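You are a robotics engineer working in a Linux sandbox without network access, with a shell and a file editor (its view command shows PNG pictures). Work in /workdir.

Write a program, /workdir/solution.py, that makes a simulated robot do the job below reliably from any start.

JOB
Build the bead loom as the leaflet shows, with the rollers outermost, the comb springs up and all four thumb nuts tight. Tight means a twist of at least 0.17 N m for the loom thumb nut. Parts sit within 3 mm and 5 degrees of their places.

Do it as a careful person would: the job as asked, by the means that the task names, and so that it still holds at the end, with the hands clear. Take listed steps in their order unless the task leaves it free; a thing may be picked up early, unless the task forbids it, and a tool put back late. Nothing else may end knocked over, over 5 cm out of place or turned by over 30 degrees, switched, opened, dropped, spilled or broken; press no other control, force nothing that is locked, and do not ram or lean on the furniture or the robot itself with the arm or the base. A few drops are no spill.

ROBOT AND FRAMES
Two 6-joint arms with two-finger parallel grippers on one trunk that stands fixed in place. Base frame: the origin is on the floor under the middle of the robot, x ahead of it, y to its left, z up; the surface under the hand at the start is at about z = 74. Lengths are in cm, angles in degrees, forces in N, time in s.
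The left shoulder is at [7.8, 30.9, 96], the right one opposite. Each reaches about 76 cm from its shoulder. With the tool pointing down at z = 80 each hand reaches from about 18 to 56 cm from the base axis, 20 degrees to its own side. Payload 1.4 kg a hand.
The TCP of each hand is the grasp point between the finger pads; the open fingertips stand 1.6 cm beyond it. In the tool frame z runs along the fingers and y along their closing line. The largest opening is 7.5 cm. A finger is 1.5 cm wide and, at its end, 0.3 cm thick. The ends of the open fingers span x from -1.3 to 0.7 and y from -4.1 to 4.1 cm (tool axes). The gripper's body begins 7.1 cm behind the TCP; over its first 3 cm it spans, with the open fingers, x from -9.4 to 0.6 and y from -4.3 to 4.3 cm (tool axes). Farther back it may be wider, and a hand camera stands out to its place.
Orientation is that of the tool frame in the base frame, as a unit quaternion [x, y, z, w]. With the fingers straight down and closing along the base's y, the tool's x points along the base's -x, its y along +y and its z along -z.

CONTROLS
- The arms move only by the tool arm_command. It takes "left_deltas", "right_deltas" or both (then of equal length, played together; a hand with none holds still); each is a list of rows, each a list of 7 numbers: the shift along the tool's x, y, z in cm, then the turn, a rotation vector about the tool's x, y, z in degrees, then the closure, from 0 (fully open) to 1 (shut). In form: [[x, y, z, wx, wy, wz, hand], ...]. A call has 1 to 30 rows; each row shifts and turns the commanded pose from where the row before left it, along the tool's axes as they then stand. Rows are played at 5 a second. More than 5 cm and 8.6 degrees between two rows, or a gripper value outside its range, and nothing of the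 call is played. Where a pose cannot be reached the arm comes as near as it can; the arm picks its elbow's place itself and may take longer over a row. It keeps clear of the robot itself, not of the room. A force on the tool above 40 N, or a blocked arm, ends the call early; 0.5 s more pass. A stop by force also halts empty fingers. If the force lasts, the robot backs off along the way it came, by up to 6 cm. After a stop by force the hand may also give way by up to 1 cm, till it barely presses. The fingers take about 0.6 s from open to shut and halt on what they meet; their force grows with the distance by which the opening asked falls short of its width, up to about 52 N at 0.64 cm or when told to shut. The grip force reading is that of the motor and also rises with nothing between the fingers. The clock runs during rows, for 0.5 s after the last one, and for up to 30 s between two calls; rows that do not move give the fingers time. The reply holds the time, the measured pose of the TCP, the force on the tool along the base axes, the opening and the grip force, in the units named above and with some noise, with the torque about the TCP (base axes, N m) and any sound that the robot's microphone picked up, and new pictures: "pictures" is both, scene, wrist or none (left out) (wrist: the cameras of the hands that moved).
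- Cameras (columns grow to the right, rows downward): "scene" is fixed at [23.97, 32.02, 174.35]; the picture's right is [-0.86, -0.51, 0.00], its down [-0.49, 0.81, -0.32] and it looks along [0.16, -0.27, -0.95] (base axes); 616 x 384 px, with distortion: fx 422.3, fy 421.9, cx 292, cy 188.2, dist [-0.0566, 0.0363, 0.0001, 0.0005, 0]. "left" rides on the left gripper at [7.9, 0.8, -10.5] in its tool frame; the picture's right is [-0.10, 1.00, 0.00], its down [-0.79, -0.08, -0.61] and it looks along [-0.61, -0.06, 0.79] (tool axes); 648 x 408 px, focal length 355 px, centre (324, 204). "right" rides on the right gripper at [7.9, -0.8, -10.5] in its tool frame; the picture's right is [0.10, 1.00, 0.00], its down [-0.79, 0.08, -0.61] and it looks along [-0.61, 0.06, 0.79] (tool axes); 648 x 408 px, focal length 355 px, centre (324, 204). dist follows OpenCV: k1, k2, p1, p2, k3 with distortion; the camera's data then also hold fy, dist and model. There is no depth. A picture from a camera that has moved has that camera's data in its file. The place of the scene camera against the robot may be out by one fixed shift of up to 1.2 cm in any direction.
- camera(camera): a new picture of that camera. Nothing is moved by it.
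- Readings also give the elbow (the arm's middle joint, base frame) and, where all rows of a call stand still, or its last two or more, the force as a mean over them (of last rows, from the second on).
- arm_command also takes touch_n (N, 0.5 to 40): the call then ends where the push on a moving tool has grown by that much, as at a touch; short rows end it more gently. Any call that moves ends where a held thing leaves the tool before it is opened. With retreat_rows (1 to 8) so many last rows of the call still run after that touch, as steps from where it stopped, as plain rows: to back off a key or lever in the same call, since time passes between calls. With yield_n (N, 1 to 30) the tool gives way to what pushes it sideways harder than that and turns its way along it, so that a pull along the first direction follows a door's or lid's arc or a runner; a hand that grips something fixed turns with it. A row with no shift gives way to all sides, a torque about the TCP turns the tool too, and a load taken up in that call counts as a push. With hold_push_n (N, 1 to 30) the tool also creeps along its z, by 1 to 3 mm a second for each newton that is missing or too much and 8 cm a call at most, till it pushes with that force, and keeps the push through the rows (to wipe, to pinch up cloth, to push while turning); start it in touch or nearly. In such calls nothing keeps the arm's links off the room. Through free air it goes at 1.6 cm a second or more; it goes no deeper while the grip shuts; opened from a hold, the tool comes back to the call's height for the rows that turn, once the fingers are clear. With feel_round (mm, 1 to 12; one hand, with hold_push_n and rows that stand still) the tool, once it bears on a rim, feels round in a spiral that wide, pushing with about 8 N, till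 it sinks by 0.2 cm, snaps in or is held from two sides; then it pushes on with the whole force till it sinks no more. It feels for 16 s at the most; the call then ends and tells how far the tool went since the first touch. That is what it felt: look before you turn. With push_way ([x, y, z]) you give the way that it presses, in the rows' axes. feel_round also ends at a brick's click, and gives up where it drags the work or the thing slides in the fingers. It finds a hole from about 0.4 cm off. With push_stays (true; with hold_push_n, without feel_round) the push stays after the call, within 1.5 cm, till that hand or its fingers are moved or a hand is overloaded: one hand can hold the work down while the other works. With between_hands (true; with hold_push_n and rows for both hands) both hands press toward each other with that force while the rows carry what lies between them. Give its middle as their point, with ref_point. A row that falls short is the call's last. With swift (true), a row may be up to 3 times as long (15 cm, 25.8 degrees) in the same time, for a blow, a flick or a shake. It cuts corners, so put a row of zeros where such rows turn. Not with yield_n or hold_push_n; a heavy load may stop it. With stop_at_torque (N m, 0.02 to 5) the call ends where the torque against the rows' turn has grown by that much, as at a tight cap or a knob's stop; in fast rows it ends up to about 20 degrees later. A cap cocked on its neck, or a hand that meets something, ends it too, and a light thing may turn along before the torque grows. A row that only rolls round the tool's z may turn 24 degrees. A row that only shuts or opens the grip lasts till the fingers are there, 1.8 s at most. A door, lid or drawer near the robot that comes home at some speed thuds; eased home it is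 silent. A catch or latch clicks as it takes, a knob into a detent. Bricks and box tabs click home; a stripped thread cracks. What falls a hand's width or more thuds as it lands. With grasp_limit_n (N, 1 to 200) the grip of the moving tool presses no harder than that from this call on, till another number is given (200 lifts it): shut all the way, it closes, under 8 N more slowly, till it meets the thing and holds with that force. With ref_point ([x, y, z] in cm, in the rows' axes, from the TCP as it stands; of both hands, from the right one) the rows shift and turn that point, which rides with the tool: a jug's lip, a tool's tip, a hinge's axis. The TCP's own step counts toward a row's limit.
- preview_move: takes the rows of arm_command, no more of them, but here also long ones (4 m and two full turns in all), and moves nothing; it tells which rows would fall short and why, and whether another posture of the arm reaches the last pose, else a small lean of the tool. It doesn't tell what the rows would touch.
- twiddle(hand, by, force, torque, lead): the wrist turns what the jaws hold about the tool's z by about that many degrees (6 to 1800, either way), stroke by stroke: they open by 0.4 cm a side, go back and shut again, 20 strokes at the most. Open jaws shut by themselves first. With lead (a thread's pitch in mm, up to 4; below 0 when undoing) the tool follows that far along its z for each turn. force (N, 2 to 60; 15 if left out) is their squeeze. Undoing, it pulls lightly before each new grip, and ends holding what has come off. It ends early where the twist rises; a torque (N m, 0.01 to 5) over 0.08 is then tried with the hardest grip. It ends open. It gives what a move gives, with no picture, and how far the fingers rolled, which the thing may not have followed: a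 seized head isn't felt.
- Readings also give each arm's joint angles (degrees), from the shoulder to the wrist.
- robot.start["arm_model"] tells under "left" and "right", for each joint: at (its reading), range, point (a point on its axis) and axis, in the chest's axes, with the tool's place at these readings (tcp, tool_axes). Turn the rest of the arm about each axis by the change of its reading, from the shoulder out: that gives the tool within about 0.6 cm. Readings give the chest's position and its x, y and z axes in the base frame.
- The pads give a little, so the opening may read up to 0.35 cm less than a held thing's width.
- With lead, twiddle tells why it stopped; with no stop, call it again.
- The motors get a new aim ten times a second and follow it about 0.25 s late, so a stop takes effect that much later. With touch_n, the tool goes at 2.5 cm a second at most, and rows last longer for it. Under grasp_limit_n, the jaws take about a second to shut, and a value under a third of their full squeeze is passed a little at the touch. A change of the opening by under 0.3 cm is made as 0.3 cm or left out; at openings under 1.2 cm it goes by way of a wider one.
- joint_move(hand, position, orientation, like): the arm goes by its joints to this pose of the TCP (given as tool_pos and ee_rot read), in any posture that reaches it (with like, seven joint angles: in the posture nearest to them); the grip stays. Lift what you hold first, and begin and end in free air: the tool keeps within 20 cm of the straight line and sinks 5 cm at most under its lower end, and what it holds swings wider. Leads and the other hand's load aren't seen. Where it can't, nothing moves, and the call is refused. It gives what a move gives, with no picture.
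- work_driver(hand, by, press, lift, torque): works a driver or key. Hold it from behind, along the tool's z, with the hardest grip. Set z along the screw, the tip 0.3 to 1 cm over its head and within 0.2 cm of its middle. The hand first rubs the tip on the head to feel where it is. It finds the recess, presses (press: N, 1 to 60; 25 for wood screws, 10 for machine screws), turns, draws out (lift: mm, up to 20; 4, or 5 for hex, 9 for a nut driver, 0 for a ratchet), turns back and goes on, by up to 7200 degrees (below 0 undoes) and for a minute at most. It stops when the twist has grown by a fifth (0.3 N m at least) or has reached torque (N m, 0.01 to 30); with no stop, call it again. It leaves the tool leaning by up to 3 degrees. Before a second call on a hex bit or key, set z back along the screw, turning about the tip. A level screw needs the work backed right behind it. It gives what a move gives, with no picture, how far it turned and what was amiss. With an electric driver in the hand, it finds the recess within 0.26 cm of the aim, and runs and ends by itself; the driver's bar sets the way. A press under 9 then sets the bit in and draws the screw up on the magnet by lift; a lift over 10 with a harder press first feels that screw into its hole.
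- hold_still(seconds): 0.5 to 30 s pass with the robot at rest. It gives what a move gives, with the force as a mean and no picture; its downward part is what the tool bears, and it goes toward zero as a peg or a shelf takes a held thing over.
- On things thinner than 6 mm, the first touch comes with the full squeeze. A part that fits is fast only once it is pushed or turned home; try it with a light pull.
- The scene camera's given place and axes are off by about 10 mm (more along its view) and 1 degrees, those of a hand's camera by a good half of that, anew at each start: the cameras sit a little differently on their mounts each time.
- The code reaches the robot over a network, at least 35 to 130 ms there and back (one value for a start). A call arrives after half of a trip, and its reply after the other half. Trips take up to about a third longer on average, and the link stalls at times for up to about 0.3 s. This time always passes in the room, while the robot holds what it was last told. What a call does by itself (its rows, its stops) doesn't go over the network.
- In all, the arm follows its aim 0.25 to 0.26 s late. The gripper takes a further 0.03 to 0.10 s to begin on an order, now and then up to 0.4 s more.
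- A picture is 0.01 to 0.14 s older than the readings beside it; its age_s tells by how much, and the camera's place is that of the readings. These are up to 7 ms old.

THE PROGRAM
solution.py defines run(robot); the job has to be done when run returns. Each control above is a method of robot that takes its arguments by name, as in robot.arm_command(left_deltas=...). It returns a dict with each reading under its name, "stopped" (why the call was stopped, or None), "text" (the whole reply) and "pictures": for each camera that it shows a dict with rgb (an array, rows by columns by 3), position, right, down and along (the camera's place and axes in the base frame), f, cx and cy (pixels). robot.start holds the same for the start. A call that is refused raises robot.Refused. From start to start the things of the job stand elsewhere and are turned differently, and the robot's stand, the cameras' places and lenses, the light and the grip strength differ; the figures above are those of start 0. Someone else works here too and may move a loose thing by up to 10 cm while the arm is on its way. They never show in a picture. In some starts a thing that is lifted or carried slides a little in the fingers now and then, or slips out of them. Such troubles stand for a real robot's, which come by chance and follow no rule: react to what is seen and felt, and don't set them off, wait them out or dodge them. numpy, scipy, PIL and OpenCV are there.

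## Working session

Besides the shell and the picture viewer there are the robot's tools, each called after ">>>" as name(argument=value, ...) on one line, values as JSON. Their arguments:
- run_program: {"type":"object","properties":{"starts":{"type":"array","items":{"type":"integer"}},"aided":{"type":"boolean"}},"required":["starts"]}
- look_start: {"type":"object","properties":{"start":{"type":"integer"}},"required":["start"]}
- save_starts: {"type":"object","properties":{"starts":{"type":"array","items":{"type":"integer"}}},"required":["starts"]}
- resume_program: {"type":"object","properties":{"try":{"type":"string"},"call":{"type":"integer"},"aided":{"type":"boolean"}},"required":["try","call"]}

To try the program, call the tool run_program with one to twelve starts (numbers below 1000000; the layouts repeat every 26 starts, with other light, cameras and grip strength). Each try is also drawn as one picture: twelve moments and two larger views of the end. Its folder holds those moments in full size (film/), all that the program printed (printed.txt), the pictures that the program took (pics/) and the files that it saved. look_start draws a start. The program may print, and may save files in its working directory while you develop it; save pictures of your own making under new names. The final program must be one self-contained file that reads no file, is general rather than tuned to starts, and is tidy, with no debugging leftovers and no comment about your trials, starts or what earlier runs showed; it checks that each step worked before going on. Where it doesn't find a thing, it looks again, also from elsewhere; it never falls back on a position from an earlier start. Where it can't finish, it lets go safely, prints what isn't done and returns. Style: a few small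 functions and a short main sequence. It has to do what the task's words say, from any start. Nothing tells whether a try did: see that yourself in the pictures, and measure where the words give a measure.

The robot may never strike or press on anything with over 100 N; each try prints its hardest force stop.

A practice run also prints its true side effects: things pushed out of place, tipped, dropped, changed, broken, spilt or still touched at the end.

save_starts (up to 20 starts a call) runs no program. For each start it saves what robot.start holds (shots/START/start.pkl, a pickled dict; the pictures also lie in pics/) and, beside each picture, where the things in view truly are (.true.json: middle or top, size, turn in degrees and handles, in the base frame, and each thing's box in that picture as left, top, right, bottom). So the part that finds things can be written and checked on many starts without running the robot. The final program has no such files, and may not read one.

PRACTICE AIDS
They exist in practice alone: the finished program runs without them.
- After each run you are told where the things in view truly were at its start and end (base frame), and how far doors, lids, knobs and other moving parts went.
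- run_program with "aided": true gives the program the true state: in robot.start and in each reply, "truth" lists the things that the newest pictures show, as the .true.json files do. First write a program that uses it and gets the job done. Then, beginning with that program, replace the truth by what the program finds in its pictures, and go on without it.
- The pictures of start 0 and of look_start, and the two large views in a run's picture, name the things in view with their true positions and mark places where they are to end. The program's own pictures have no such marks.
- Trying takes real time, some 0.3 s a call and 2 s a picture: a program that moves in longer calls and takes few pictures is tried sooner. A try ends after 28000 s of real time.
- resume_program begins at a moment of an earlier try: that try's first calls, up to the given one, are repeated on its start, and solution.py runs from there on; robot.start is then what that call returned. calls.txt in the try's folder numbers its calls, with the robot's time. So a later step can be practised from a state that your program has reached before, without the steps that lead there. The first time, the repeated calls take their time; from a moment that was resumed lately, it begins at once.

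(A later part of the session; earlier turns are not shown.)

```bash
cd /workdir; cat src/f_plan.py
```

```text
# ---------------------------------------------------------------- planning

ROBOT_STAND = Shape([box((-10, 12.5), 60, (60, 90)), box((-10, 18.5), 60, (60, 82))], step=20)
NEAREST_WRIST = 26.3
HOVER = 4.0
MARGIN = 0.75
REGRIP_COST = 5.0
STROKE_STEP = 7.5
FIRST_TURN = 70
AWKWARD_PICKS = [(0.6, 0.35, 0), (3, MARGIN, 20), (3, MARGIN, -20), (5, MARGIN, 40), (5, MARGIN, -40)]   # cost, margin, skew


def clearance(clouds, bodies, enough=1.0):
    """The least distance, up to `enough`, between each cloud of points and the bodies."""
    least = np.full(clouds.shape[:-1], enough)
    lows, highs = clouds.min((0, 1)), clouds.max((0, 1))
    for shape, pose in bodies:
        corners = carry(pose, shape.corners)
        low, high = corners.min(0) - enough, corners.max(0) + enough
        if (low < highs).all() and (high > lows).all():
            near = ((clouds > low) & (clouds < high)).all(-1)
            least[near] = np.minimum(least[near], shape.distances(carry(inv(pose), clouds[near])).min(-1))
    return least.min(-1)


def way_up(tool):
    """The steepest direction in which the hand can draw off without its pads touching the part."""
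    closing = tool[..., :3, Y]
    return unit([0, 0, 1] - closing * closing[..., 2:])


def raised(tool, height):
    return shift(*np.moveaxis(way_up(tool) * height, -1, 0)) @ tool


def approach_gap(width, margin=MARGIN):
    return np.minimum(width + 2 * margin, OPEN)


@dataclass
class Holds:
    """For each way to hold a part: its cost, the tool's pose, the gap on the way in, and the part's pose in the hand."""
    costs: np.ndarray
    tools: np.ndarray
    gaps: np.ndarray
    held: np.ndarray

    def improve(self, other, extra):
        better = other.costs + extra < self.costs
        self.costs[better] = other.costs[better] + extra
        self.tools[better], self.gaps[better], self.held[better] = other.tools[better], other.gaps[better], other.held[better]


def posture_costs(arm, tools, least_room, exact=False):
    """How awkward it is for the arm to come down to these poses, and if need be to aim exactly there."""
    lean = angle_between(tools[..., :3, Z], np.array([0, 0, -1]))
    usable = (lean < 75) & ((tools @ inv(WRIST))[..., X, 3] > NEAREST_WRIST)
    costs, tools, lean = np.full(lean.shape, np.inf), tools[usable], lean[usable]
    angles, roll = arm.angles_for(tools), abs(tools[:, Z, Y])
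    room = np.minimum(joint_room(angles), joint_room(arm.angles_for(raised(tools, HOVER))))
    terms = [lean / 40, 1.4 - room / 10, 2.5 * roll,
             (-arm.side * angles[:, 0] - 57) / 4,               # the forearm comes near the chest
             (STRETCHED + 3 - angles[:, 2]) / 12 * exact]
    total = (np.maximum(terms, 0) ** 2).sum(0) + 20 * ((lean > 66) | (roll > 0.45))
    for pose in arm.setbacks:
        same_turn = (tools * pose)[:, :3, :3].sum((1, 2)) > 2.75
        total += (norm(spot(tools) - spot(pose), axis=1) < 6) * (0.5 + same_turn)
    costs[usable] = np.where(room < least_room, np.inf, total)
    return costs


@functools.cache
def fouls(kind):
    """For each hold on a kind, whether the fingers would shut on something else of it than the faces meant."""
    clouds = [carry(hold, hand_points(width + 0.1) + [[[x, 0, 0]] for x in (-0.25, 0.25)]) for hold, width in zip(kind.holds, kind.widths)]
    return np.array([kind.shape.distances(cloud).min() < 0 for cloud in clouds])


def holds_on(arm, part, bodies, least_room, margin=MARGIN, skew=0):
    """The holds of an arm on a part. With a skew the fingers come down askew, and turn the part as they shut."""
    kind = part.kind
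    square = part.pose @ kind.alike[:, None] @ kind.holds
    tools = about(shift(*np.moveaxis(spot(square @ shift(z=1.1)), -1, 0)), turn(Z, skew)) @ square
    gaps = approach_gap(kind.widths, margin + abs(skew) / 30)
    floor = min(TABLE, carry(part.pose, kind.shape.corners)[:, Z].min())
    sight = angle_between(tools[..., :3, :3] @ unit(SIGHT_LINE[0] - SIGHT_LINE[-1]), np.array([0, 0, 1]))
    costs = posture_costs(arm, tools, least_room, part.seat is not None) + ((sight - 38) / (40 if part.seat is None else 20)) ** 2
    if kind is NUTS and part.seat is not None:
        # a nut gets its first turn in the hold in which it is put on
        costs = np.mean([np.roll(costs, step, 0) for step in range(FIRST_TURN // 10 + 1)], 0)
    costs[(costs > np.sort(costs, 0)[:12][-1]) | fouls(kind)] = np.inf
    for gap in set(gaps):
        chosen = np.isfinite(costs) & (gaps == gap)
        if chosen.any():
            clouds = carry(tools[chosen], hand_points(gap))
            free = clearance(clouds, bodies + [part.body] * (skew != 0))
            above = clouds[..., Z].min(1) - floor
            tight = 3 * np.clip(1 - free / 0.6, 0, 1) ** 2 + np.clip(1 - above / 0.3, 0, 1)
            hidden = clearance(carry(tools[chosen], SIGHT_LINE), bodies) < 0.2
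            costs[chosen] += np.where((free > 0.05) & (above > 0.1), tight + 2 * hidden, np.inf)
    best = costs.argmin(0), np.arange(len(gaps))
    return Holds(costs[best], tools[best], gaps, inv(square[best]) @ part.pose)


def picks_of(arm, part, bodies):
    """The holds on a part that lies somewhere, with the ones that are harder to take where it lies awkwardly."""
    holds = holds_on(arm, part, bodies, 2.0)
    for extra, margin, skew in AWKWARD_PICKS:
        if (holds.costs + part.kind.costs).min() > extra + 0.5:
            holds.improve(holds_on(arm, part, bodies, 2.0, margin, skew), extra)
    return holds


@dataclass
class Transfer:
    """One pick and one put with the same hold. Without a seat, the part is only set down for a new hold."""
    arm: Arm
    part: Part
    width: float
    gap: float
    pick: np.ndarray    # the tool's pose at the part
    held: np.ndarray    # the part's pose in the hand
    goal: np.ndarray    # the part's pose in the end
    seat: int
    cost: float


def best_transfer(bench, part, tables, place):
    """The cheapest direct transfer between two places."""
    options = []
    for arm in bench.arms:
        picks, puts = tables(arm, part), tables(arm, place)
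        costs = picks.costs + puts.costs + part.kind.costs
        i = costs.argmin()
        options.append(Transfer(arm, part, part.kind.widths[i], picks.gaps[i], picks.tools[i], picks.held[i],
                                puts.tools[i] @ picks.held[i], place.seat, costs[i]))
    return min(options, key=lambda transfer: transfer.cost)


def table_of_holds(bench, bodies_for):
    """A function that gives an arm's holds on a part or at a place, and works each out only once."""
    @functools.cache
    def tables(arm, part):
        if part in bench.parts:
            return picks_of(arm, part, bodies_for(part))
        return holds_on(arm, part, bodies_for(part), 5.0)
    return tables


def plan_next(bench, kind):
    """The transfer to make next so that all loose parts of a kind get to their seats most easily."""
    parts = sorted(bench.loose(kind), key=lambda part: part.pose[X, 3])
    if not parts:
        raise Trouble(f"no loose {kind.name} is to be seen")
    seats = {seat: Part(kind, bench.base @ kind.seats[seat], seat) for seat in bench.free_seats(kind)}
    now = table_of_holds(bench, lambda part: bench.bodies(part) if part in parts else bench.bodies(*parts))
    later = table_of_holds(bench, lambda part: bench.bodies(*parts))

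    def cost(part, seat, tables):
        ends = sum(min(tables(arm, end).costs.min() for arm in bench.arms) for end in (part, seats[seat]))
        return min(best_transfer(bench, part, tables, seats[seat]).cost, ends + REGRIP_COST, 99)

    def rest(part, seat):
        others = [other for other in parts if other is not part]
        return min(sum(cost(*pair, later) for pair in zip(others, order))
                   for order in itertools.permutations(set(seats) - {seat}))

    open_seats = [seat for seat in seats if seat < 2 or seat - 2 not in seats]
    in_the_way = [part for part in parts if bench.over_base(spot(part.pose))]
    part, seat = min(itertools.product(in_the_way or parts, open_seats),
                     key=lambda pair: cost(*pair, now) + rest(*pair) + 0.05 * parts.index(pair[0]))
    direct = best_transfer(bench, part, now, seats[seat])
    if direct.cost < REGRIP_COST:
        return direct
    return plan_regrip(bench, part, seats[seat], direct)


def plan_regrip(bench, part, seated, direct):
    """The first transfer of the cheapest chain of transfers from where the part lies to its seat."""
    tables = table_of_holds(bench, lambda _: bench.bodies(part))
    kind, best = part.kind, direct
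    righting = bench.rocking_places(part) if kind is COMBS and part.pose[Z, Z] < 0.5 else []
    for rests, enough in ((kind.rests[:1], 15), (kind.rests, np.inf)):
        stops = [Part(kind, pose) for pose in bench.free_places(part, rests) + righting]
        costs = np.array([[tables(arm, place).costs for arm in bench.arms] for place in [seated, *stops]])
        steps = (costs[:, None] + costs + kind.costs).min((2, 3)) + REGRIP_COST / 2
        to_go = np.array([0] + [0 if rocks(stop.pose) else np.inf for stop in stops])
        for _ in range(3):
            to_go = np.minimum(to_go, (steps + to_go).min(1))
        for stop, rest in zip(stops, to_go[1:]):
            first = best_transfer(bench, part, tables, stop)
            first.cost += rest
            best = min(best, first, key=lambda transfer: transfer.cost)
        if best.cost < enough:
            return best
    bench.forget(part)
    raise Trouble(f"no way to bring a {kind.name} to its place")


def plan_stroke(bench, nut):
    """An arm, and its tool's poses on a nut's seat along a clockwise stroke that is long and needs little lean."""
    seat, points, options = bench.base @ NUTS.seats[nut.seat], hand_points(approach_gap(NUTS.widths[0])), []
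    for arm, lean in itertools.product(bench.arms, np.arange(-36, 37, 4)):
        holds = turn(Z, -np.arange(0, 360, STROKE_STEP)) @ shift(z=0.013 * abs(lean) - 0.22) @ turn(Y, lean) @ DOWN @ shift(z=-1.6)
        costs = posture_costs(arm, seat @ holds, 4.0)
        if (usable := np.isfinite(costs)).any():
            costs[usable] += np.where(clearance(carry(seat @ holds[usable], points), bench.bodies(nut)) > 0.1, 0, np.inf)
        for count in range(4, 29, 2):
            strokes = (np.arange(len(holds))[:, None] + np.arange(count + 1)) % len(holds)
            totals = costs[strokes].mean(1) + 25 / count
            options.append((totals.min(), arm, holds[strokes[totals.argmin()]]))
    cost, arm, holds = min(options, key=lambda option: option[0])
    if not np.isfinite(cost):
        raise Trouble("no hand can turn the thumb nut")
    return arm, holds


def plan_set_down(bench, arm):
    """A free place for the load, as the hand now holds it."""
    part = arm.load
    poses = (np.array(bench.free_places(part, part.kind.rests)).reshape(-1, 1, 4, 4) @ part.kind.alike).reshape(-1, 4, 4)
    tools = poses @ inv(part.held)
    costs = posture_costs(arm, tools, 2.0)
    for index in costs.argsort()[:np.isfinite(costs).sum()]:
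        cloud = carry(tools[index:index + 1], hand_points(approach_gap(part.width)))
        if cloud[..., Z].min() > TABLE and clearance(cloud, bench.bodies())[0] > 0:
            return poses[index]
    raise Trouble(f"no place to set the {part.kind.name} down")
```

```bash
cd /workdir; cat src/g_bench.py
```

```text
# ---------------------------------------------------------------- what lies on the bench

LYING = [(0.5, 0.5, 0.12, 0.8, 0.8, 6.0), (1.2, 1.2, 0.7, 4.0, 4.0, 10.0)]
FLAT, LEANING = (0.6, 0.6, 0.1, 0.8, 0.8, 8), (0.6, 0.6, 0.5, 18, 18, 10)
CALIBRATION_VIEWS = [  # place on the base, then yaw from the arm's heading, pitch, roll and distance
    (0, 2, 0, 15, 0, 34), (0, 9, 55, 5, 0, 27), (0, 10, -60, 8, 0, 25), (2, -8, 0, 40, 0, 27),
    (0, -6, -35, 28, 15, 29), (-1, 11, 10, -3, -15, 24), (0, 3, 40, 30, -12, 24), (0, 11, -15, 25, 20, 23)]
SURVEY_VIEWS = [  # place relative to the base, on the arm's own side, and yaw from the arm's heading
    (-2, 31, 0), (11, 26, 0), (13, 8, 0), (-4, 42, -30), (-11, 12, -35), (7, 38, 25), (13, 15, -45),
    (-9, 28, 50), (-6, 52, 0), (13, 0, 35), (0, 22, -60), (-11, 0, 0), (4, 44, -50), (15, 22, 45)]


def viewpoint(arm, target, yaw, pitch, roll, distance, bodies):
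    """A reachable pose, near the one asked for, whose camera sees the target just clear of the fingertips."""
    heading = np.degrees(np.arctan2(*(np.array(target) - spot(arm.shoulder))[1::-1]))
    yaws, pitches, distances = np.meshgrid(np.arange(-60, 61, 15), np.arange(-30, 41, 5), np.arange(-3, 16, 3))
    change = ((yaws / 30) ** 2 + (pitches / 12) ** 2 + (distances / 6) ** 2).ravel()
    sight = spot(arm.mount) + (distance + distances.reshape(-1, 1)) * [-0.43, 0, 0.9]
    poses = shift(*target) @ pointing(heading + yaw + yaws.ravel(), pitch + pitches.ravel(), roll) @ shift(*-sight.T)
    angles = arm.angles_for(poses)
    usable = np.flatnonzero((joint_room(angles) > 3) & (angles[:, 2] < 135))
    for index in usable[change[usable].argsort()]:
        cloud = carry(poses[index:index + 1], arm.points())
        if cloud[..., Z].min() > TABLE + 10 and clearance(cloud, bodies, 3.0)[0] > 2.9:
            return poses[index]
    return None


def patches(mask, least):
    """The pixels of each connected patch of a mask, the largest first."""
    closed = cv2.morphologyEx(mask.astype(np.uint8), cv2.MORPH_CLOSE, np.ones((5, 5)))
    count, labels = cv2.connectedComponents(cv2.morphologyEx(closed, cv2.MORPH_OPEN, np.ones((3, 3))))
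    found = [np.argwhere(labels == label)[:, ::-1] for label in np.flatnonzero(np.bincount(labels.ravel()) >= least) if label]
    return sorted(found, key=len, reverse=True)


def find_on_patch(view, shape, colour, pixels, rests, height, bodies, spread=FLAT):
    """The best match of a body to a coloured patch, over its ways to lie on a top of that height."""
    best, mask = Match(LEVEL), view.blurred(colour, 1)
    unknown = view.cover([*view.hand, *bodies]) & ~view.masks[colour]
    mask = np.where(unknown, 0.5, mask).astype(np.float32)
    for rank, rest in enumerate(rests):
        middle = carry(rest, shape.centre)[0]
        places = view.on_plane(pixels[RANDOM.integers(len(pixels), size=(1500, 2))].mean(1), height + middle[Z])
        poses = shift(places[:, X], places[:, Y], height) @ turn(Z, RANDOM.uniform(0, 360, 1500)) @ shift(*-middle[:2]) @ rest
        fill = sample(mask, view.project(carry(poses, shape.core))).mean(1)
        for pose in poses[np.argsort(-fill)[:4]]:
            match = view.locate(shape, colour, pose, spread, bodies)
            if match.score > best.score + 0.05 * (rank > 0):
                best = match
            if best.edges > 0.85 and best.colour > 0.85 and shape is not CHEEK:
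                break
    return best


class Bench:
    """The two arms, and what they know of the things on the table."""

    def __init__(self, robot):
        self.robot, self.arms = robot, [Arm(robot, "left"), Arm(robot, "right")]
        self.base = self.room = self.rack = self.tray = None
        self.parts, self.working, self.lost_at, self.troubles = [], None, None, 0

    def loose(self, kind):
        return [part for part in self.parts if part.kind is kind and part.seat is None]

    def free_seats(self, kind):
        taken = {part.seat for part in self.parts if part.kind is kind}
        return [seat for seat in range(len(kind.seats)) if seat not in taken]

    def slack_nuts(self):
        return [part for part in self.parts if part.kind is NUTS and part.seat is not None and not part.tight]

    def bodies(self, *without):
        fixed = [(ROBOT_STAND, LEVEL), (ROOM, self.room), (BASE, self.base), (RACK, self.rack), (TRAY, self.tray)]
        parts = [part.body for part in self.parts if part not in without and part.held is None]
        return [(shape, pose) for shape, pose in fixed if pose is not None] + parts

    def forget(self, part):
        self.parts.remove(part)
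        self.lost_at = np.r_[spot(part.pose)[:2], TABLE]

    def over_base(self, point, margin=0):
        return (abs(carry(inv(self.base), point)[0, :2]) < BASE.corners.max(0)[:2] + margin).all()

    def is_clear(self, part, pose):
        """Whether a part set down in that pose would touch nothing but what it stands on."""
        cloud = carry(pose, np.vstack([part.kind.shape.corners, part.kind.shape.edges[::3, :3]]))
        others = [body for body in self.bodies(part) if body[0] is not BASE or not self.over_base(spot(pose))]
        return clearance(cloud[None], others, 1.5)[0] > 1.2

    def free_places(self, part, rests):
        """Poses in which a part could be set down, on the base or before it."""
        tops = [(0, y, BASE_TOP) for y in (-4, 4)] + [(-11.5, y, 0) for y in (-6, 6)]
        shape, poses = part.kind.shape, []
        for (x, y, z), yaw, rest in itertools.product(tops, range(0, 360, 30), rests):
            pose = self.base @ shift(x, y, z) @ turn(Z, yaw) @ shift(*-carry(rest, shape.centre)[0, :2]) @ rest
            known = any(np.allclose(part.kind.nearest_alike(pose, other), other) for other in poses if norm(spot(pose - other)) < 0.01)
            on_top = abs(carry(inv(self.base) @ pose, shape.corners)[:, X] - x).max() < (5.5 if z else 4)
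            if on_top and not known and self.is_clear(part, pose):
                poses.append(pose)
        return poses

    def rocking_places(self, comb):
        """Poses for righting a comb bar: on its edge, with one end over the side of the base to leave room for a finger."""
        poses = [self.base @ shift(x, y, BASE_TOP) @ way @ ROCKING for x in (-3.7, 3.7) for y in (-6.3, 6.3) for way in HALF_TURN]
        return [pose for pose in poses if self.is_clear(comb, pose)]

    def arm_near(self, pose):
        return min(self.arms, key=lambda arm: norm(spot(pose) - spot(arm.shoulder)))

    def use(self, arm):
        """Makes this the working arm, and gets the other out of its way."""
        if self.working is not arm:
            if self.working is not None:
                self.park(self.working)
            self.working = arm

    def park(self, arm):
        arm.travel(arm.pose_at(FOLDED * [arm.side, 1, 1, 1, 1, 1]), self.bodies())

    def view_from(self, arm, target, yaw=0, pitch=10, roll=0, distance=33):
        pose = viewpoint(arm, target, yaw, pitch, roll, distance, self.bodies())
        if pose is None:
            return None
        self.use(arm)
        try:
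            arm.travel(pose, self.bodies())
        except OutOfReach:
            return None
        return arm.look()

    def find_base(self, arm):
        """Looks over the middle of the table till the base shows, and fits the camera to the fingers there."""
        for x, y, yaw in [(43, 7, 0), (43, 7, 25), (40, 14, 0), (46, 0, 0), (43, 7, -25)]:
            target = (x, y, TABLE) if self.base is None else spot(self.base)
            view = self.view_from(arm, target, yaw * arm.side + 20 * arm.side, 15, 0, 42)
            if view is None:
                continue
            arm.set_gap(2.6)
            narrow, gap = arm.look(), arm.gap
            arm.set_gap(OPEN)
            share, mount = fit_camera_mount([view, narrow], [arm.gap, gap], arm.mount)
            if share < 0.6:
                continue
            arm.mount = mount
            view = arm.look()
            matches = [find_on_patch(view, BASE, "wood", pixels, [LEVEL], TABLE, [], (1.5, 1.5, 1.5, 3, 3, 4))
                       for pixels in patches(view.masks["wood"], 6000)[:2]]
            match = max(matches, key=lambda m: m.score, default=Match(LEVEL))
            if match.edges > 0.75 and match.seen > 100 and match.colour > 0.7:
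                pose = match.pose @ HALF_TURN[int(match.pose[X, X] < 0)]
                return view, pose
        raise Trouble("the base is not to be seen")

    def calibrate(self, arm):
        """Learns the arm's errors from pictures of the base, taken from all round."""
        view, pose = self.find_base(arm)
        if self.base is None:
            self.base = self.room = level(pose, TABLE)
        sightings = []

        def note(view, match):
            spread = inv(match.information + np.eye(6) * 0.01) * 0.12 + np.diag(np.repeat([0.04, 0.07], 3) ** 2)
            sightings.append((arm.angles, inv(view.eye) @ match.pose @ shift(*BASE.centre), np.linalg.cholesky(inv(spread)).T))
            angles, seen, weights = map(np.array, zip(*sightings))

            def misses(errors):
                expected = inv(arm.pose_at(angles, errors) @ arm.mount) @ self.base @ shift(*BASE.centre)
                return (weights @ untwist(inv(seen) @ expected)[..., None]).ravel()
            fit = least_squares(lambda e: np.r_[np.arcsinh(misses(e) / 3) * 3, e / DOUBT], arm.errors)
            arm.errors = fit.x

        note(view, view.locate(BASE, "wood", pose, (1, 1, 1, 2, 2, 2), axes=pose))
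        for extra, (x, y, yaw, pitch, roll, distance) in itertools.product((0, 20), CALIBRATION_VIEWS):
            if len(sightings) > len(CALIBRATION_VIEWS):
                break
            target = spot(self.base @ shift(x, y * arm.side, BASE_TOP))
            view = self.view_from(arm, target, (yaw + extra) * arm.side, pitch, roll * arm.side, distance)
            doubt = max(0.3, 2.0 / len(sightings))
            match = view and view.locate(BASE, "wood", self.base, np.repeat([doubt, 1.5 * doubt], 3), axes=self.base)
            if match and match.edges > 0.88 and match.seen > 60:
                note(view, match)
        if len(sightings) < 5:
            raise Trouble("the base shows too badly to calibrate by")

    def on_table(self, point):
        x, y, z = carry(inv(self.room), point)[0]
        return -17.5 < x < 26 and x + abs(y) < 63 and abs(y) < 68 and -1 < z < 11

    def missing(self):
        return [kind for kind in KINDS if sum(part.kind is kind for part in self.parts) < len(kind.seats)]

    def locate_part(self, view, part, *spreads):
        """Fits a part near its known pose, and notes where it is. If there is doubt, it is also tried the other way round."""
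        kind, bodies = part.kind, self.bodies(part)
        match = view.locate_within(kind.shape, kind.colour, part.pose, spreads, bodies)
        if match.good and np.isfinite(part.proof):
            flipped = view.locate(kind.shape, kind.colour, match.pose @ kind.flip, spreads[0], bodies)
            part.proof += match.closeness - flipped.closeness
            if part.proof < 0:
                part.proof, match = -part.proof, flipped
        if match.good:
            part.pose = kind.nearest_alike(match.pose, part.pose)
        return match

    def loom(self):
        """The base with its cheeks as one shape, and the bodies of all other parts that lie somewhere."""
        cheeks = [part for part in self.parts if part.kind is CHEEKS and part.seat is not None]
        others = [part.body for part in self.parts if part.held is None and part not in cheeks]
        return loom_shape(tuple(part.seat for part in cheeks)), others

    def move_base(self, pose):
        """Notes where the base is, and moves all that is on it to match."""
        moved = level(pose, TABLE)
        for part in self.parts:
            if part.held is None and self.over_base(spot(part.pose)):
                part.pose = moved @ inv(self.base) @ part.pose
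        self.base = moved

    def locate_loom(self, view, *hiding):
        """The pose of the base with its cheeks as this picture shows it."""
        loom, others = self.loom()
        for spread in [(0.3, 0.3, 0.3, 0.5, 0.5, 1.0), (1.5, 1.5, 0.3, 0.5, 0.5, 4), (5, 5, 0.3, 0.5, 0.5, 12)]:
            match = view.locate(loom, "wood", self.base, spread, [*others, *hiding], axes=self.base)
            if match.good and match.edges > 0.55 + 0.05 * spread[0]:
                self.move_base(match.pose)
                return match.pose
        raise Trouble("the loom is not where it was")

    def find_loom(self):
        """Looks at the whole loom from above, from one side after another, till it shows."""
        for yaw in (0, 35, -35, 60, -60):
            if view := self.view_from(self.working, spot(self.base), yaw, 15, 0, 38):
                with contextlib.suppress(Trouble):
                    return self.locate_loom(view)
                for pixels in patches(view.masks["wood"], 4000)[:1]:
                    match = find_on_patch(view, self.loom()[0], "wood", pixels, [LEVEL], TABLE, [], (2, 2, 0.3, 0.5, 0.5, 6))
                    if match.good and match.edges > 0.65:
                        self.move_base(max(match.pose @ HALF_TURN, key=lambda pose: pose[:3, X] @ self.base[:3, X]))
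        raise Trouble("the loom is not to be seen")

    def find_holder(self, view, shape, colour, side):
        """The rack or the tray, on its side of the base."""
        pixels = np.argwhere(cv2.morphologyEx(view.masks["brown"].astype(np.uint8), cv2.MORPH_OPEN, np.ones((3, 3))))[:, ::-1]
        x, y, _ = carry(inv(self.room), view.on_plane(pixels, TABLE + 1.5)).T
        pixels = pixels[(abs(x) < 16) & (y * side > 18) & (y * side < 50)]
        if len(pixels) < 1200:
            return None
        spread, pitch = (1.0, 1.0, 0.05, 0.2, 0.2, 5), RACK_SLOTS[1, Y, 3] - RACK_SLOTS[0, Y, 3]
        first = find_on_patch(view, shape, colour, pixels, [LEVEL], TABLE, self.bodies(), spread)
        others = [view.locate(shape, colour, first.pose @ shift(y=step), spread, self.bodies()) for step in (-pitch, pitch)]
        match = max(first, *others, key=lambda match: match.score)
        whole = view.shows(carry(match.pose, shape.core), []).mean() > 0.85
        return match.pose if whole and match.edges > (0.5 if shape is TRAY else 0.3) and match.seen > 60 else None

    def note_holders(self, view):
        if self.tray is None:
            self.tray = self.find_holder(view, TRAY, "brown", -1)
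        if self.rack is None and (rack := self.find_holder(view, FULL_RACK, "any wood", 1)) is not None:
            cheeks = [Part(CHEEKS, rack @ slot, proof=0.0) for slot in RACK_SLOTS]
            self.rack, self.parts = rack, self.parts + cheeks
            for _ in range(2):
                matches = [self.locate_part(view, cheek, (0.4, 0.4, 0.1, 0.3, 0.3, 2)) for cheek in cheeks]
                self.rack = shift(*np.mean([spot(cheek.pose) for cheek in cheeks] - spot(self.rack @ RACK_SLOTS), 0)) @ self.rack
            if not all(match.good for match in matches) or np.mean([match.edges for match in matches]) < 0.8:
                self.rack, self.parts = None, self.parts[:-4]

    def tops_at(self, view, pixel):
        """The heights of the things on which a part seen at that pixel may lie."""
        caps = [(CAP, shift(z=z) @ part.pose) for part in self.parts if part.kind is CAPS and part.seat is not None for z in (0, STUD_TIP)]
        for shape, pose in [body for body in self.bodies() if body[0] in (BASE, RACK, TRAY)] + caps:
            top = carry(pose, shape.pieces[0])[:, Z].max()
            if shape.distances(carry(inv(pose), view.on_plane(pixel, top + 0.7)))[0, 0] < 1.2:
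                yield top

    def find_part(self, view, kind, pixels, least_share, astray):
        """A part on a coloured patch, if the picture shows that share of it. One that has gone astray may lean."""
        middle, best = pixels.mean(0)[None], Match(LEVEL)
        if not self.on_table(view.on_plane(middle, TABLE + 1)):
            return None
        for spread in [FLAT] + [LEANING] * astray:
            if best.edges < 0.75:
                margin = 0.08 * best.good
                for top in sorted({TABLE, TABLE + kind.stored, *self.tops_at(view, middle)}):
                    match = find_on_patch(view, kind.shape, kind.colour, pixels, kind.rests, top, self.bodies(), spread)
                    if match.good and match.score > best.score + margin and self.is_new(kind, match.pose):
                        best = best if astray and self.shows_through(view, kind, match.pose) else match
        if best.edges < 0.8 * least_share or view.shows(carry(best.pose, kind.shape.core), []).mean() < least_share:
            return None
        return Part(kind, best.pose, proof=0.0 if kind is CHEEKS or astray and kind.flip is not None else np.inf)

    def note_parts(self, view, least_share, astray):
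        """Adds the parts that were not known, and returns them."""
        count = len(self.parts)
        for kind in self.missing():
            if kind is CHEEKS and self.rack is None:
                continue
            known = [part.body for part in self.parts if part.kind is kind] + [(BASE, self.base)] * (kind is CHEEKS)
            found = patches(view.masks[kind.colour] & ~view.cover(known, 5), 120)[:8]
            while found and kind in self.missing():
                pixels = found.pop(0)
                if part := self.find_part(view, kind, pixels, least_share, astray):
                    self.parts.append(part)
                    rest = pixels[~view.cover([part.body], 5)[pixels[:, 1], pixels[:, 0]]]
                    found += [rest] * (len(rest) > 150)
        return self.parts[count:]

    def is_new(self, kind, pose):
        core = carry(pose, kind.shape.core)
        inside = [(shape.distances(carry(inv(other), core)).min(1) < 0).mean() for shape, other in self.bodies() if shape is not TRAY]
        return self.on_table(spot(pose)[None]) and max(inside) < 0.3

    def shows_through(self, view, kind, pose):
        """Whether a part's colour shows where other things would hide it: then it lies nearer than that pose."""
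        core = carry(pose, kind.shape.core)
        coloured = sample(view.blurred(kind.colour, 0.5), view.project(core)) > 0.5
        return (coloured & ~view.shows(core, self.bodies())).mean() > 0.4

    def survey(self):
        """Looks over the table, from one place after another, till every part is known."""
        near, self.lost_at = self.lost_at, None
        views = [(arm, spot(self.room @ shift(x, y * arm.side)), yaw * arm.side)
                 for group in (SURVEY_VIEWS[:3], SURVEY_VIEWS[3:]) for arm in self.arms[::-1] for x, y, yaw in group]
        if astray := near is not None:
            views.sort(key=lambda view: norm(view[1] - near))
            views = [(self.working, near, yaw) for yaw in (0, 40, -40)] + views
        for count, (arm, target, yaw) in enumerate(views * 2):
            if self.missing() and (view := self.view_from(arm, target, yaw)):
                found = self.note_parts(view, 0.85 if count < len(views) else 0.5, astray)
                self.note_holders(view)
                for part in found * astray:
                    self.confirm(part)
        self.tell_ends()

    def confirm(self, part):
        """Finds a stray part anew from close by. If it does not show again, it was a mistake."""
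        self.parts.remove(part)
        for yaw in RANDOM.permutation([-60, -30, 0, 30, 60])[:3]:
            view = self.view_from(self.arm_near(part.pose), spot(part.pose), yaw, 10, 0, 25)
            if view and self.note_parts(view, 0.6, True):
                return

    def tell_ends(self):
        """Looks at the loose parts till it is clear of each which way round it is."""
        for yaw in (0, 25, -25, 50, -50):
            doubtful = [part for part in self.parts if part.seat is None and part.proof < 0.15]
            if doubtful and (view := self.view_from(self.arm_near(doubtful[0].pose), spot(doubtful[0].pose), yaw, 20, 0, 28)):
                for part in doubtful:
                    self.locate_part(view, part, LYING[0])
```

```bash
cd /workdir; cat src/h_skills.py
```

```text
# ---------------------------------------------------------------- taking and putting

IN_HAND = [(0.04, 0.03, 0.04, 0.4, 0.3, 0.4), (0.2, 0.05, 0.2, 0.7, 0.7, 0.7), (0.3, 0.05, 0.3, 1, 4, 1), (1, 0.1, 1, 2, 18, 2)]
ON_LOOM = [(0.08, 0.08, 0.5, 2.0, 2.0, 2.0), (0.5, 0.5, 0.8, 6.0, 6.0, 8.0)]
LIGHT_GRIP, FULL_GRIP = 25, 200
MOST_TROUBLES = 12          # in a row, before the job is given up
MOST_STEPS = 70             # for the parts of one kind
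SNUG, FREE, TIGHT = 0.1, 0.16, 0.33     # N m: the rise that ends a stroke, and what the wrist reads at a free and at a tight nut
AIMS = [  # along the line of sight, and across
    (0, 0), (0.12, 0), (-0.12, 0), (0, 0), (0.24, 0), (-0.24, 0), (0, 0.08), (0, -0.08), (0.36, 0), (-0.36, 0)]


def locate_load(arm, view, spreads=IN_HAND):
    """Finds anew how the hand holds its part."""
    part = arm.load
    if arm.gap < part.width - 0.6:
        raise Trouble(f"the {part.kind.name} has slipped out")
    match = view.locate_within(part.kind.shape, part.kind.colour, arm.tool @ part.held, spreads, axes=arm.tool)
    if match.good:
        part.held = inv(arm.tool) @ match.pose
    part.pose = arm.tool @ part.held


def take(bench, transfer):
    """Picks up the part, correcting the way down by what the hand's camera shows."""
    arm, part, kind = transfer.arm, transfer.part, transfer.part.kind
    hold, gap = inv(part.pose) @ transfer.pick, transfer.gap
    entry = carry(part.pose, kind.shape.core)[:, Z].max() + 0.15 - carry(transfer.pick, hand_points(gap))[:, Z].min()
    margin = min((gap - transfer.width) / 2, MARGIN)

    def sight():
        planned = part.pose
        if not bench.locate_part(arm.look(), part, *LYING).good:
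            bench.forget(part)
            raise Trouble(f"the {kind.name} is not where it was")
        change = untwist(inv(planned) @ part.pose)
        if norm(change[:3]) > 1.5 or norm(change[3:]) > 10:
            raise Trouble(f"the {kind.name} lies otherwise than it seemed")
        return part.pose @ hold

    bench.use(arm)
    arm.set_gap(gap)
    arm.travel(raised(transfer.pick, HOVER), bench.bodies())
    arm.glide(raised(sight(), entry + 0.6), 0.5)
    pick = sight()
    arm.settle(raised(pick, entry), FINGERTIPS, margin / 3, 0.4, 6, gently=arm.angles[2] < STRETCHED)
    if margin < 0.5:
        arm.sink(1.0)
    arm.glide(pick, 0.4)
    arm.settle(pick, FINGERTIPS, 0.17, tries=7, gently=True)
    miss = arm.misses(pick, FINGERTIPS)[0]
    if norm(miss[:2]) > 0.55 or miss[Z] < -0.45:
        raise Trouble(f"the fingers do not get round the {kind.name}")
    arm.set_gap(0, grasp_limit_n=FULL_GRIP)
    if not -0.5 < arm.gap - transfer.width < 0.25:
        raise Trouble(f"the fingers missed the {kind.name}")
    held = inv(arm.tool) @ pick @ transfer.held
    arm.load, part.width, part.held = part, arm.gap, shift(y=-carry(held, kind.shape.centre)[0, Y]) @ held
    arm.glide(shift(z=2.5) @ arm.tool, 0.5)
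    locate_load(arm, arm.look(), IN_HAND[1:])


def height_over(arm, goal):
    return (arm.tool @ arm.load.held)[Z, 3] - goal[Z, 3]


def foot_of(arm):
    """The lowest point of the load's middle line, in the tool's frame."""
    part = arm.load
    pose = arm.tool @ part.held
    return carry(inv(arm.tool), np.r_[spot(pose)[:2], carry(pose, part.kind.shape.corners)[:, Z].min()])[0]


def lower(arm, goal, entry, push, floor=-1.0):
    """From just above its entry, lowers the load till it is at the floor or goes no further under that push."""
    foot, force = foot_of(arm), 2
    arm.sink(height_over(arm, goal) - entry + 0.35)
    while force <= push and (height := height_over(arm, goal)) > floor + 0.15:
        inside = height + FLEX * force < entry - 0.2
        if inside:
            arm.press(shift(z=max(height - 0.6, floor, -0.3)) @ goal @ inv(arm.load.held), force, foot)
        elif force < 10:
            arm.bear(force, foot)
        force += 6 if height_over(arm, goal) > height - 0.12 else 0


def sight_seat(bench, arm, seat):
    """Finds the load in the hand and the loom in a new picture. Returns the load's pose in that seat."""
    view = arm.look()
    locate_load(arm, view)
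    return arm.load.kind.nearest_alike(bench.locate_loom(view, arm.load.body) @ seat, arm.load.pose)


def is_fast(bench, arm):
    """Tries the nut in the hand with a light pull: it is fast if the cap under it comes along."""
    nut = arm.load
    cap = min((part for part in bench.parts if part.kind is CAPS), key=lambda part: norm(spot(part.pose) - spot(nut.pose)))

    def heights():
        match = arm.look().locate(CAP, CAPS.colour, cap.pose, (0.05, 0.05, 0.5, 1, 1, 1), [(NUT, arm.tool @ nut.held)])
        return np.array([match.pose[Z, 3], (arm.tool @ nut.held)[Z, 3]])

    before = heights()
    for _ in range(4):
        if (rise := (arm.tool @ nut.held)[Z, 3] - before[1]) < 0.3:
            arm.sink(rise - 0.45)
    cap_rise, nut_rise = heights() - before
    return cap_rise > 0.4 * nut_rise or nut_rise < 0.2


def start_thread(bench, arm):
    """Gives a nut that rests on its stud a first turn. If it has not caught, it is turned back and lifted."""
    start = arm.tool
    arm.screw(spot(start @ arm.load.held), np.arange(5, FIRST_TURN + 1, 5), stop_at_torque=SNUG)
    if is_fast(bench, arm):
        arm.sink(0.4)
        arm.bear(6, foot_of(arm))
        return True
    arm.glide(shift(z=0.5) @ start)
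    return False


def insert(bench, arm, seat):
    """Brings the load down into its seat on the loom; where it sticks, it is lifted and aimed a little differently."""
    part, kind = arm.load, arm.load.kind
    sight = functools.partial(sight_seat, bench, arm, seat)

    def enter(entry, floor):
        goal = sight()
        for along, across in AIMS:
            x, y = unit(spot(goal)[:2] - spot(arm.tool @ arm.mount)[:2])
            aim = shift(along * x - across * y, along * y + across * x, entry)
            for within in kind.within * np.linspace(1, 2, 7):
                if arm.settle(aim @ goal @ inv(part.held), foot_of(arm), within, 0.4, 8) == 0:
                    break
                goal = sight()
            lower(arm, goal, entry, kind.push, floor)
            low_enough = max(kind.drop + 0.25 * (height_over(arm, goal) < 0.15), floor + 0.3)
            goal = sight()
            if start_thread(bench, arm) if kind is NUTS else height_over(arm, goal) < low_enough:
                return
            arm.sink(height_over(arm, goal) - entry - 0.55)
            goal = sight()
        raise Trouble(f"the {kind.name} does not go into its place")

    goal = bench.base @ seat
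    for _ in range(3):
        arm.travel(shift(z=min(kind.entries[0] + 2, HOVER)) @ goal @ inv(part.held), bench.bodies())
        goal = sight()
        if norm(spot(goal)[:2] - spot(part.pose)[:2]) < 1.2:
            break
    arm.glide(shift(z=kind.entries[0] + 0.55) @ goal @ inv(part.held), 0.4)
    for entry, following in zip(kind.entries, [*kind.entries[1:], -1.4]):
        enter(entry, following + 0.4)


def let_go(arm):
    """Opens the fingers a little and draws the hand off."""
    part = arm.load
    arm.set_gap(approach_gap(part.width))
    part.pose, part.held, arm.load = arm.tool @ part.held, None, None
    arm.glide(raised(arm.tool, 1.5 + 1.5 * way_up(arm.tool)[Z]), 0.5)


def set_down(bench, arm, pose):
    """Sets the load down on a free top."""
    part = arm.load
    arm.travel(shift(z=2.0) @ pose @ inv(part.held), bench.bodies())
    locate_load(arm, arm.look())
    arm.glide(shift(z=0.8) @ pose @ inv(part.held), 0.4)
    arm.settle(pose @ inv(part.held), foot_of(arm), 0.2, 0.6, 4, gently=True)
    lower(arm, pose, 0.5, 2)
    let_go(arm)
    if rocks(pose):
        arm.setbacks.append(arm.tool)
        bench.forget(part)
    arm.rise()


def lay_down(bench):
    """The last resort for a load that has no proper place: it is lowered onto the mat before the base."""
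    arm = bench.working
    lowest = carry(arm.tool, arm.points())[:, Z].min()
    place = spot(bench.base @ shift(-11.5, 0, 3))
    arm.travel(shift(*place - np.r_[spot(arm.tool)[:2], lowest]) @ arm.tool, bench.bodies())
    arm.sink(2.8)
    let_go(arm)


def check_seat(bench, part, seat):
    """Looks at a part from the side and notes it as fitted if it sits right; two clear pictures have to speak against it."""
    kind, good, bad = part.kind, 0, 0
    part.seat, part.proof, seen = None, 0.0 if kind is CHEEKS else np.inf, None
    for yaw in (0, 40, -40, 70, -70):
        if bad >= 2 or not (view := bench.view_from(bench.working, spot(bench.base @ kind.seats[seat]), yaw, 22, 0, 25)):
            continue
        goal = bench.locate_loom(view) @ kind.seats[seat]
        part.pose = max(goal @ HALF_TURN, key=lambda pose: pose[:3, X] @ part.pose[:3, X])
        match = bench.locate_part(view, part, *ON_LOOM)
        if match.good and part.proof > 0.05:
            seen, weight = part.pose, 1 if match.edges > 0.7 else 0.5
            error = untwist(inv(goal) @ kind.nearest_alike(seen, goal))
            if np.greater([norm(error[:2]), abs(error[Z]), norm(error[3:])], kind.slack).any():
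                bad += weight
            elif (good := good + weight) >= 1:
                part.seat, part.pose = seat, bench.base @ kind.seats[seat]
                return
    if seen is None:
        bench.forget(part)
    else:
        part.pose = seen
    raise Trouble(f"the {kind.name} does not sit right")


def put(bench, transfer):
    """Fits the held part in its seat."""
    insert(bench, transfer.arm, inv(bench.base) @ transfer.goal)
    let_go(transfer.arm)
    check_seat(bench, transfer.part, transfer.seat)
    bench.troubles = 0


def twist_home(arm, point):
    """Turns a snug nut on in small, growing steps. True once it resists firmly, False if it proves to run free."""
    twists, step = [], 2.5
    for firm in np.linspace(TIGHT, 0.8 * TIGHT, 12):
        twists.append(np.nan_to_num(arm.screw(point, np.array([0.5, 1]) * step)))
        step += 0.6 * (twists[-1] < TIGHT)
        if len(twists) > 2 and max(twists[-3:]) < FREE:
            return False
        if len(twists) > 2 and np.median(twists[-3:]) > firm:
            return True
    return False


def swing_back(arm, holds):
    """Takes the open fingers back over the top of the nut, to the first hold of the stroke."""
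    reached = norm(untwist(inv(arm.tool) @ holds)[:, 3:], axis=1).argmin()
    back = np.r_[reached, reached, np.arange(reached, 0, -2), 0, 0, 0, 0, 0]
    lifts = np.r_[0.7, np.full(len(back) - 4, 1.4), 0.9, 0.4, 0]
    arm.follow(arm.angles_for(shift(z=lifts) @ holds[back]), swift=True)


def tighten(bench, nut):
    """Runs a nut down its stud in strokes with a light grip, and makes it tight with the full grip."""
    arm, holds = plan_stroke(bench, nut)
    gap, snug = approach_gap(NUTS.widths[0]), False

    def sight():
        view = arm.look()
        seat = bench.locate_loom(view) @ NUTS.seats[nut.seat]
        nut.pose = seat @ shift(z=np.clip(nut.pose[Z, 3] - seat[Z, 3], 0, STUD_TIP))
        if not bench.locate_part(view, nut, ON_LOOM[0]).good:
            raise Trouble("the thumb nut does not show on its stud")
        height = np.clip(nut.pose[Z, 3] - seat[Z, 3], 0, STUD_TIP)
        return seat @ shift(z=height), height

    bench.use(arm)
    arm.set_gap(gap)
    arm.travel(raised(bench.base @ NUTS.seats[nut.seat] @ holds[0], 2.5), bench.bodies())
    arm.glide(sight()[0] @ holds[0], 0.4)
    for _ in range(int(10 * 360 / STROKE_STEP / len(holds)) + 3):
        place, height = sight()
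        arm.settle(NUTS.nearest_alike(place, arm.tool @ inv(holds[0])) @ holds[0], FINGERTIPS, 0.15, tries=4)
        arm.set_gap(0, grasp_limit_n=FULL_GRIP if snug else LIGHT_GRIP)
        if abs(arm.gap - NUTS.widths[0]) > 0.5:
            raise Trouble("the fingers missed the thumb nut")
        if snug:
            nut.tight, snug = twist_home(arm, spot(place)) and height < 0.3, False
        else:
            snug = not arm.screw(spot(place), np.arange(2, len(holds), 2) * STROKE_STEP, stop_at_torque=SNUG, swift=True) < 1.1 * SNUG
        arm.set_gap(gap)
        if nut.tight:
            arm.glide(raised(arm.tool, 2.0), 0.5)
            bench.troubles = 0
            return
        swing_back(arm, place @ holds)
    raise Trouble("the thumb nut does not get tight")


def seat_under(bench, kind, pose):
    """The free seat into which a part in that pose has found its way, if any."""
    for seat in bench.free_seats(kind):
        miss = spot(pose) - spot(bench.base @ kind.seats[seat])
        if norm(miss[:2]) < kind.slack[0] + 0.15 and miss[Z] < max(kind.entries[-1] - 0.25, kind.slack[1]):
            return seat
    return None


def recover(bench):
    """After trouble: leaves the working hand empty and up, and finds again what has gone astray."""
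    arm = bench.working
    part = arm.load
    arm.resync()
    if part is None:
        arm.ease_grip()
    elif (seat := seat_under(bench, part.kind, arm.tool @ part.held)) is not None:
        let_go(arm)
        check_seat(bench, part, seat)
    elif arm.gap < part.width - 0.6:
        part.pose, arm.load = arm.tool @ part.held, None
        bench.forget(part)
    arm.rise()
    if arm.load is None:
        arm.set_gap(OPEN)
    bench.find_loom()
    if arm.load:
        set_down(bench, arm, plan_set_down(bench, arm))
    for nut in bench.slack_nuts():
        check_seat(bench, nut, nut.seat)


def advance(bench, kind):
    """Tightens a nut, or moves a loose part to its seat or to where it can be held better."""
    if bench.lost_at is not None or not (bench.loose(kind) or bench.slack_nuts()):
        bench.survey()
        bench.troubles += 3 * (not bench.loose(kind))
    for nut in bench.loose(NUTS):
        nut.seat = seat_under(bench, NUTS, nut.pose)    # on its stud it may have caught, so it is never lifted from there
    if bench.slack_nuts():
        tighten(bench, bench.slack_nuts()[0])
        return
    transfer = plan_next(bench, kind)
    take(bench, transfer)
    if transfer.seat is None:
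        set_down(bench, transfer.arm, transfer.goal)
    else:
        put(bench, transfer)


def fit_all(bench, kind):
    """Fits every part of a kind; whatever goes wrong is cleared up and planned anew. True if all are in."""
    troubled = False
    for arm in bench.arms:
        arm.setbacks.clear()
    for _ in range(MOST_STEPS):
        if not (troubled or bench.free_seats(kind) or bench.slack_nuts()):
            return True
        if bench.troubles > MOST_TROUBLES:
            break
        try:
            if troubled:
                recover(bench)
            else:
                advance(bench, kind)
            troubled = False
        except (Trouble, bench.robot.Refused) as trouble:
            print(f"{kind.name}: {trouble}")
            bench.working.setbacks.append(bench.working.tool)
            troubled, bench.troubles = True, bench.troubles + 1
    return False


# ---------------------------------------------------------------- the job

def get_ready(bench):
    """Calibrates both arms and looks over the table. True if that has worked."""
    steps = [functools.partial(bench.park, bench.arms[1])]
    steps += [functools.partial(bench.calibrate, arm) for arm in bench.arms] + [bench.survey]
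    for _ in range(4):
        try:
            for arm in bench.arms:
                arm.resync()
            while steps:
                steps[0]()
                steps.pop(0)
            return True
        except (Trouble, bench.robot.Refused) as trouble:
            print(f"getting ready: {trouble}")
    return False


def finish(bench):
    """Leaves the hands empty and clear of the work, and tells what is not done."""
    if arm := bench.working:
        for step in (recover, recover, lay_down):
            with contextlib.suppress(Trouble, bench.robot.Refused):
                if arm.load:
                    step(bench)
        with contextlib.suppress(Trouble, bench.robot.Refused):
            arm.ease_grip()
            bench.park(arm)
    undone = [f"{len(bench.free_seats(kind))} x {kind.name} not fitted" for kind in KINDS if bench.free_seats(kind)]
    undone += ["a thumb nut is not tight"] * len(bench.slack_nuts())
    print("Not done: " + ", ".join(undone) if undone else "The loom is built.")


def run(robot):
    bench = Bench(robot)
    if get_ready(bench):
        for kind in KINDS:
            if not fit_all(bench, kind):
                break
    finish(bench)
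```

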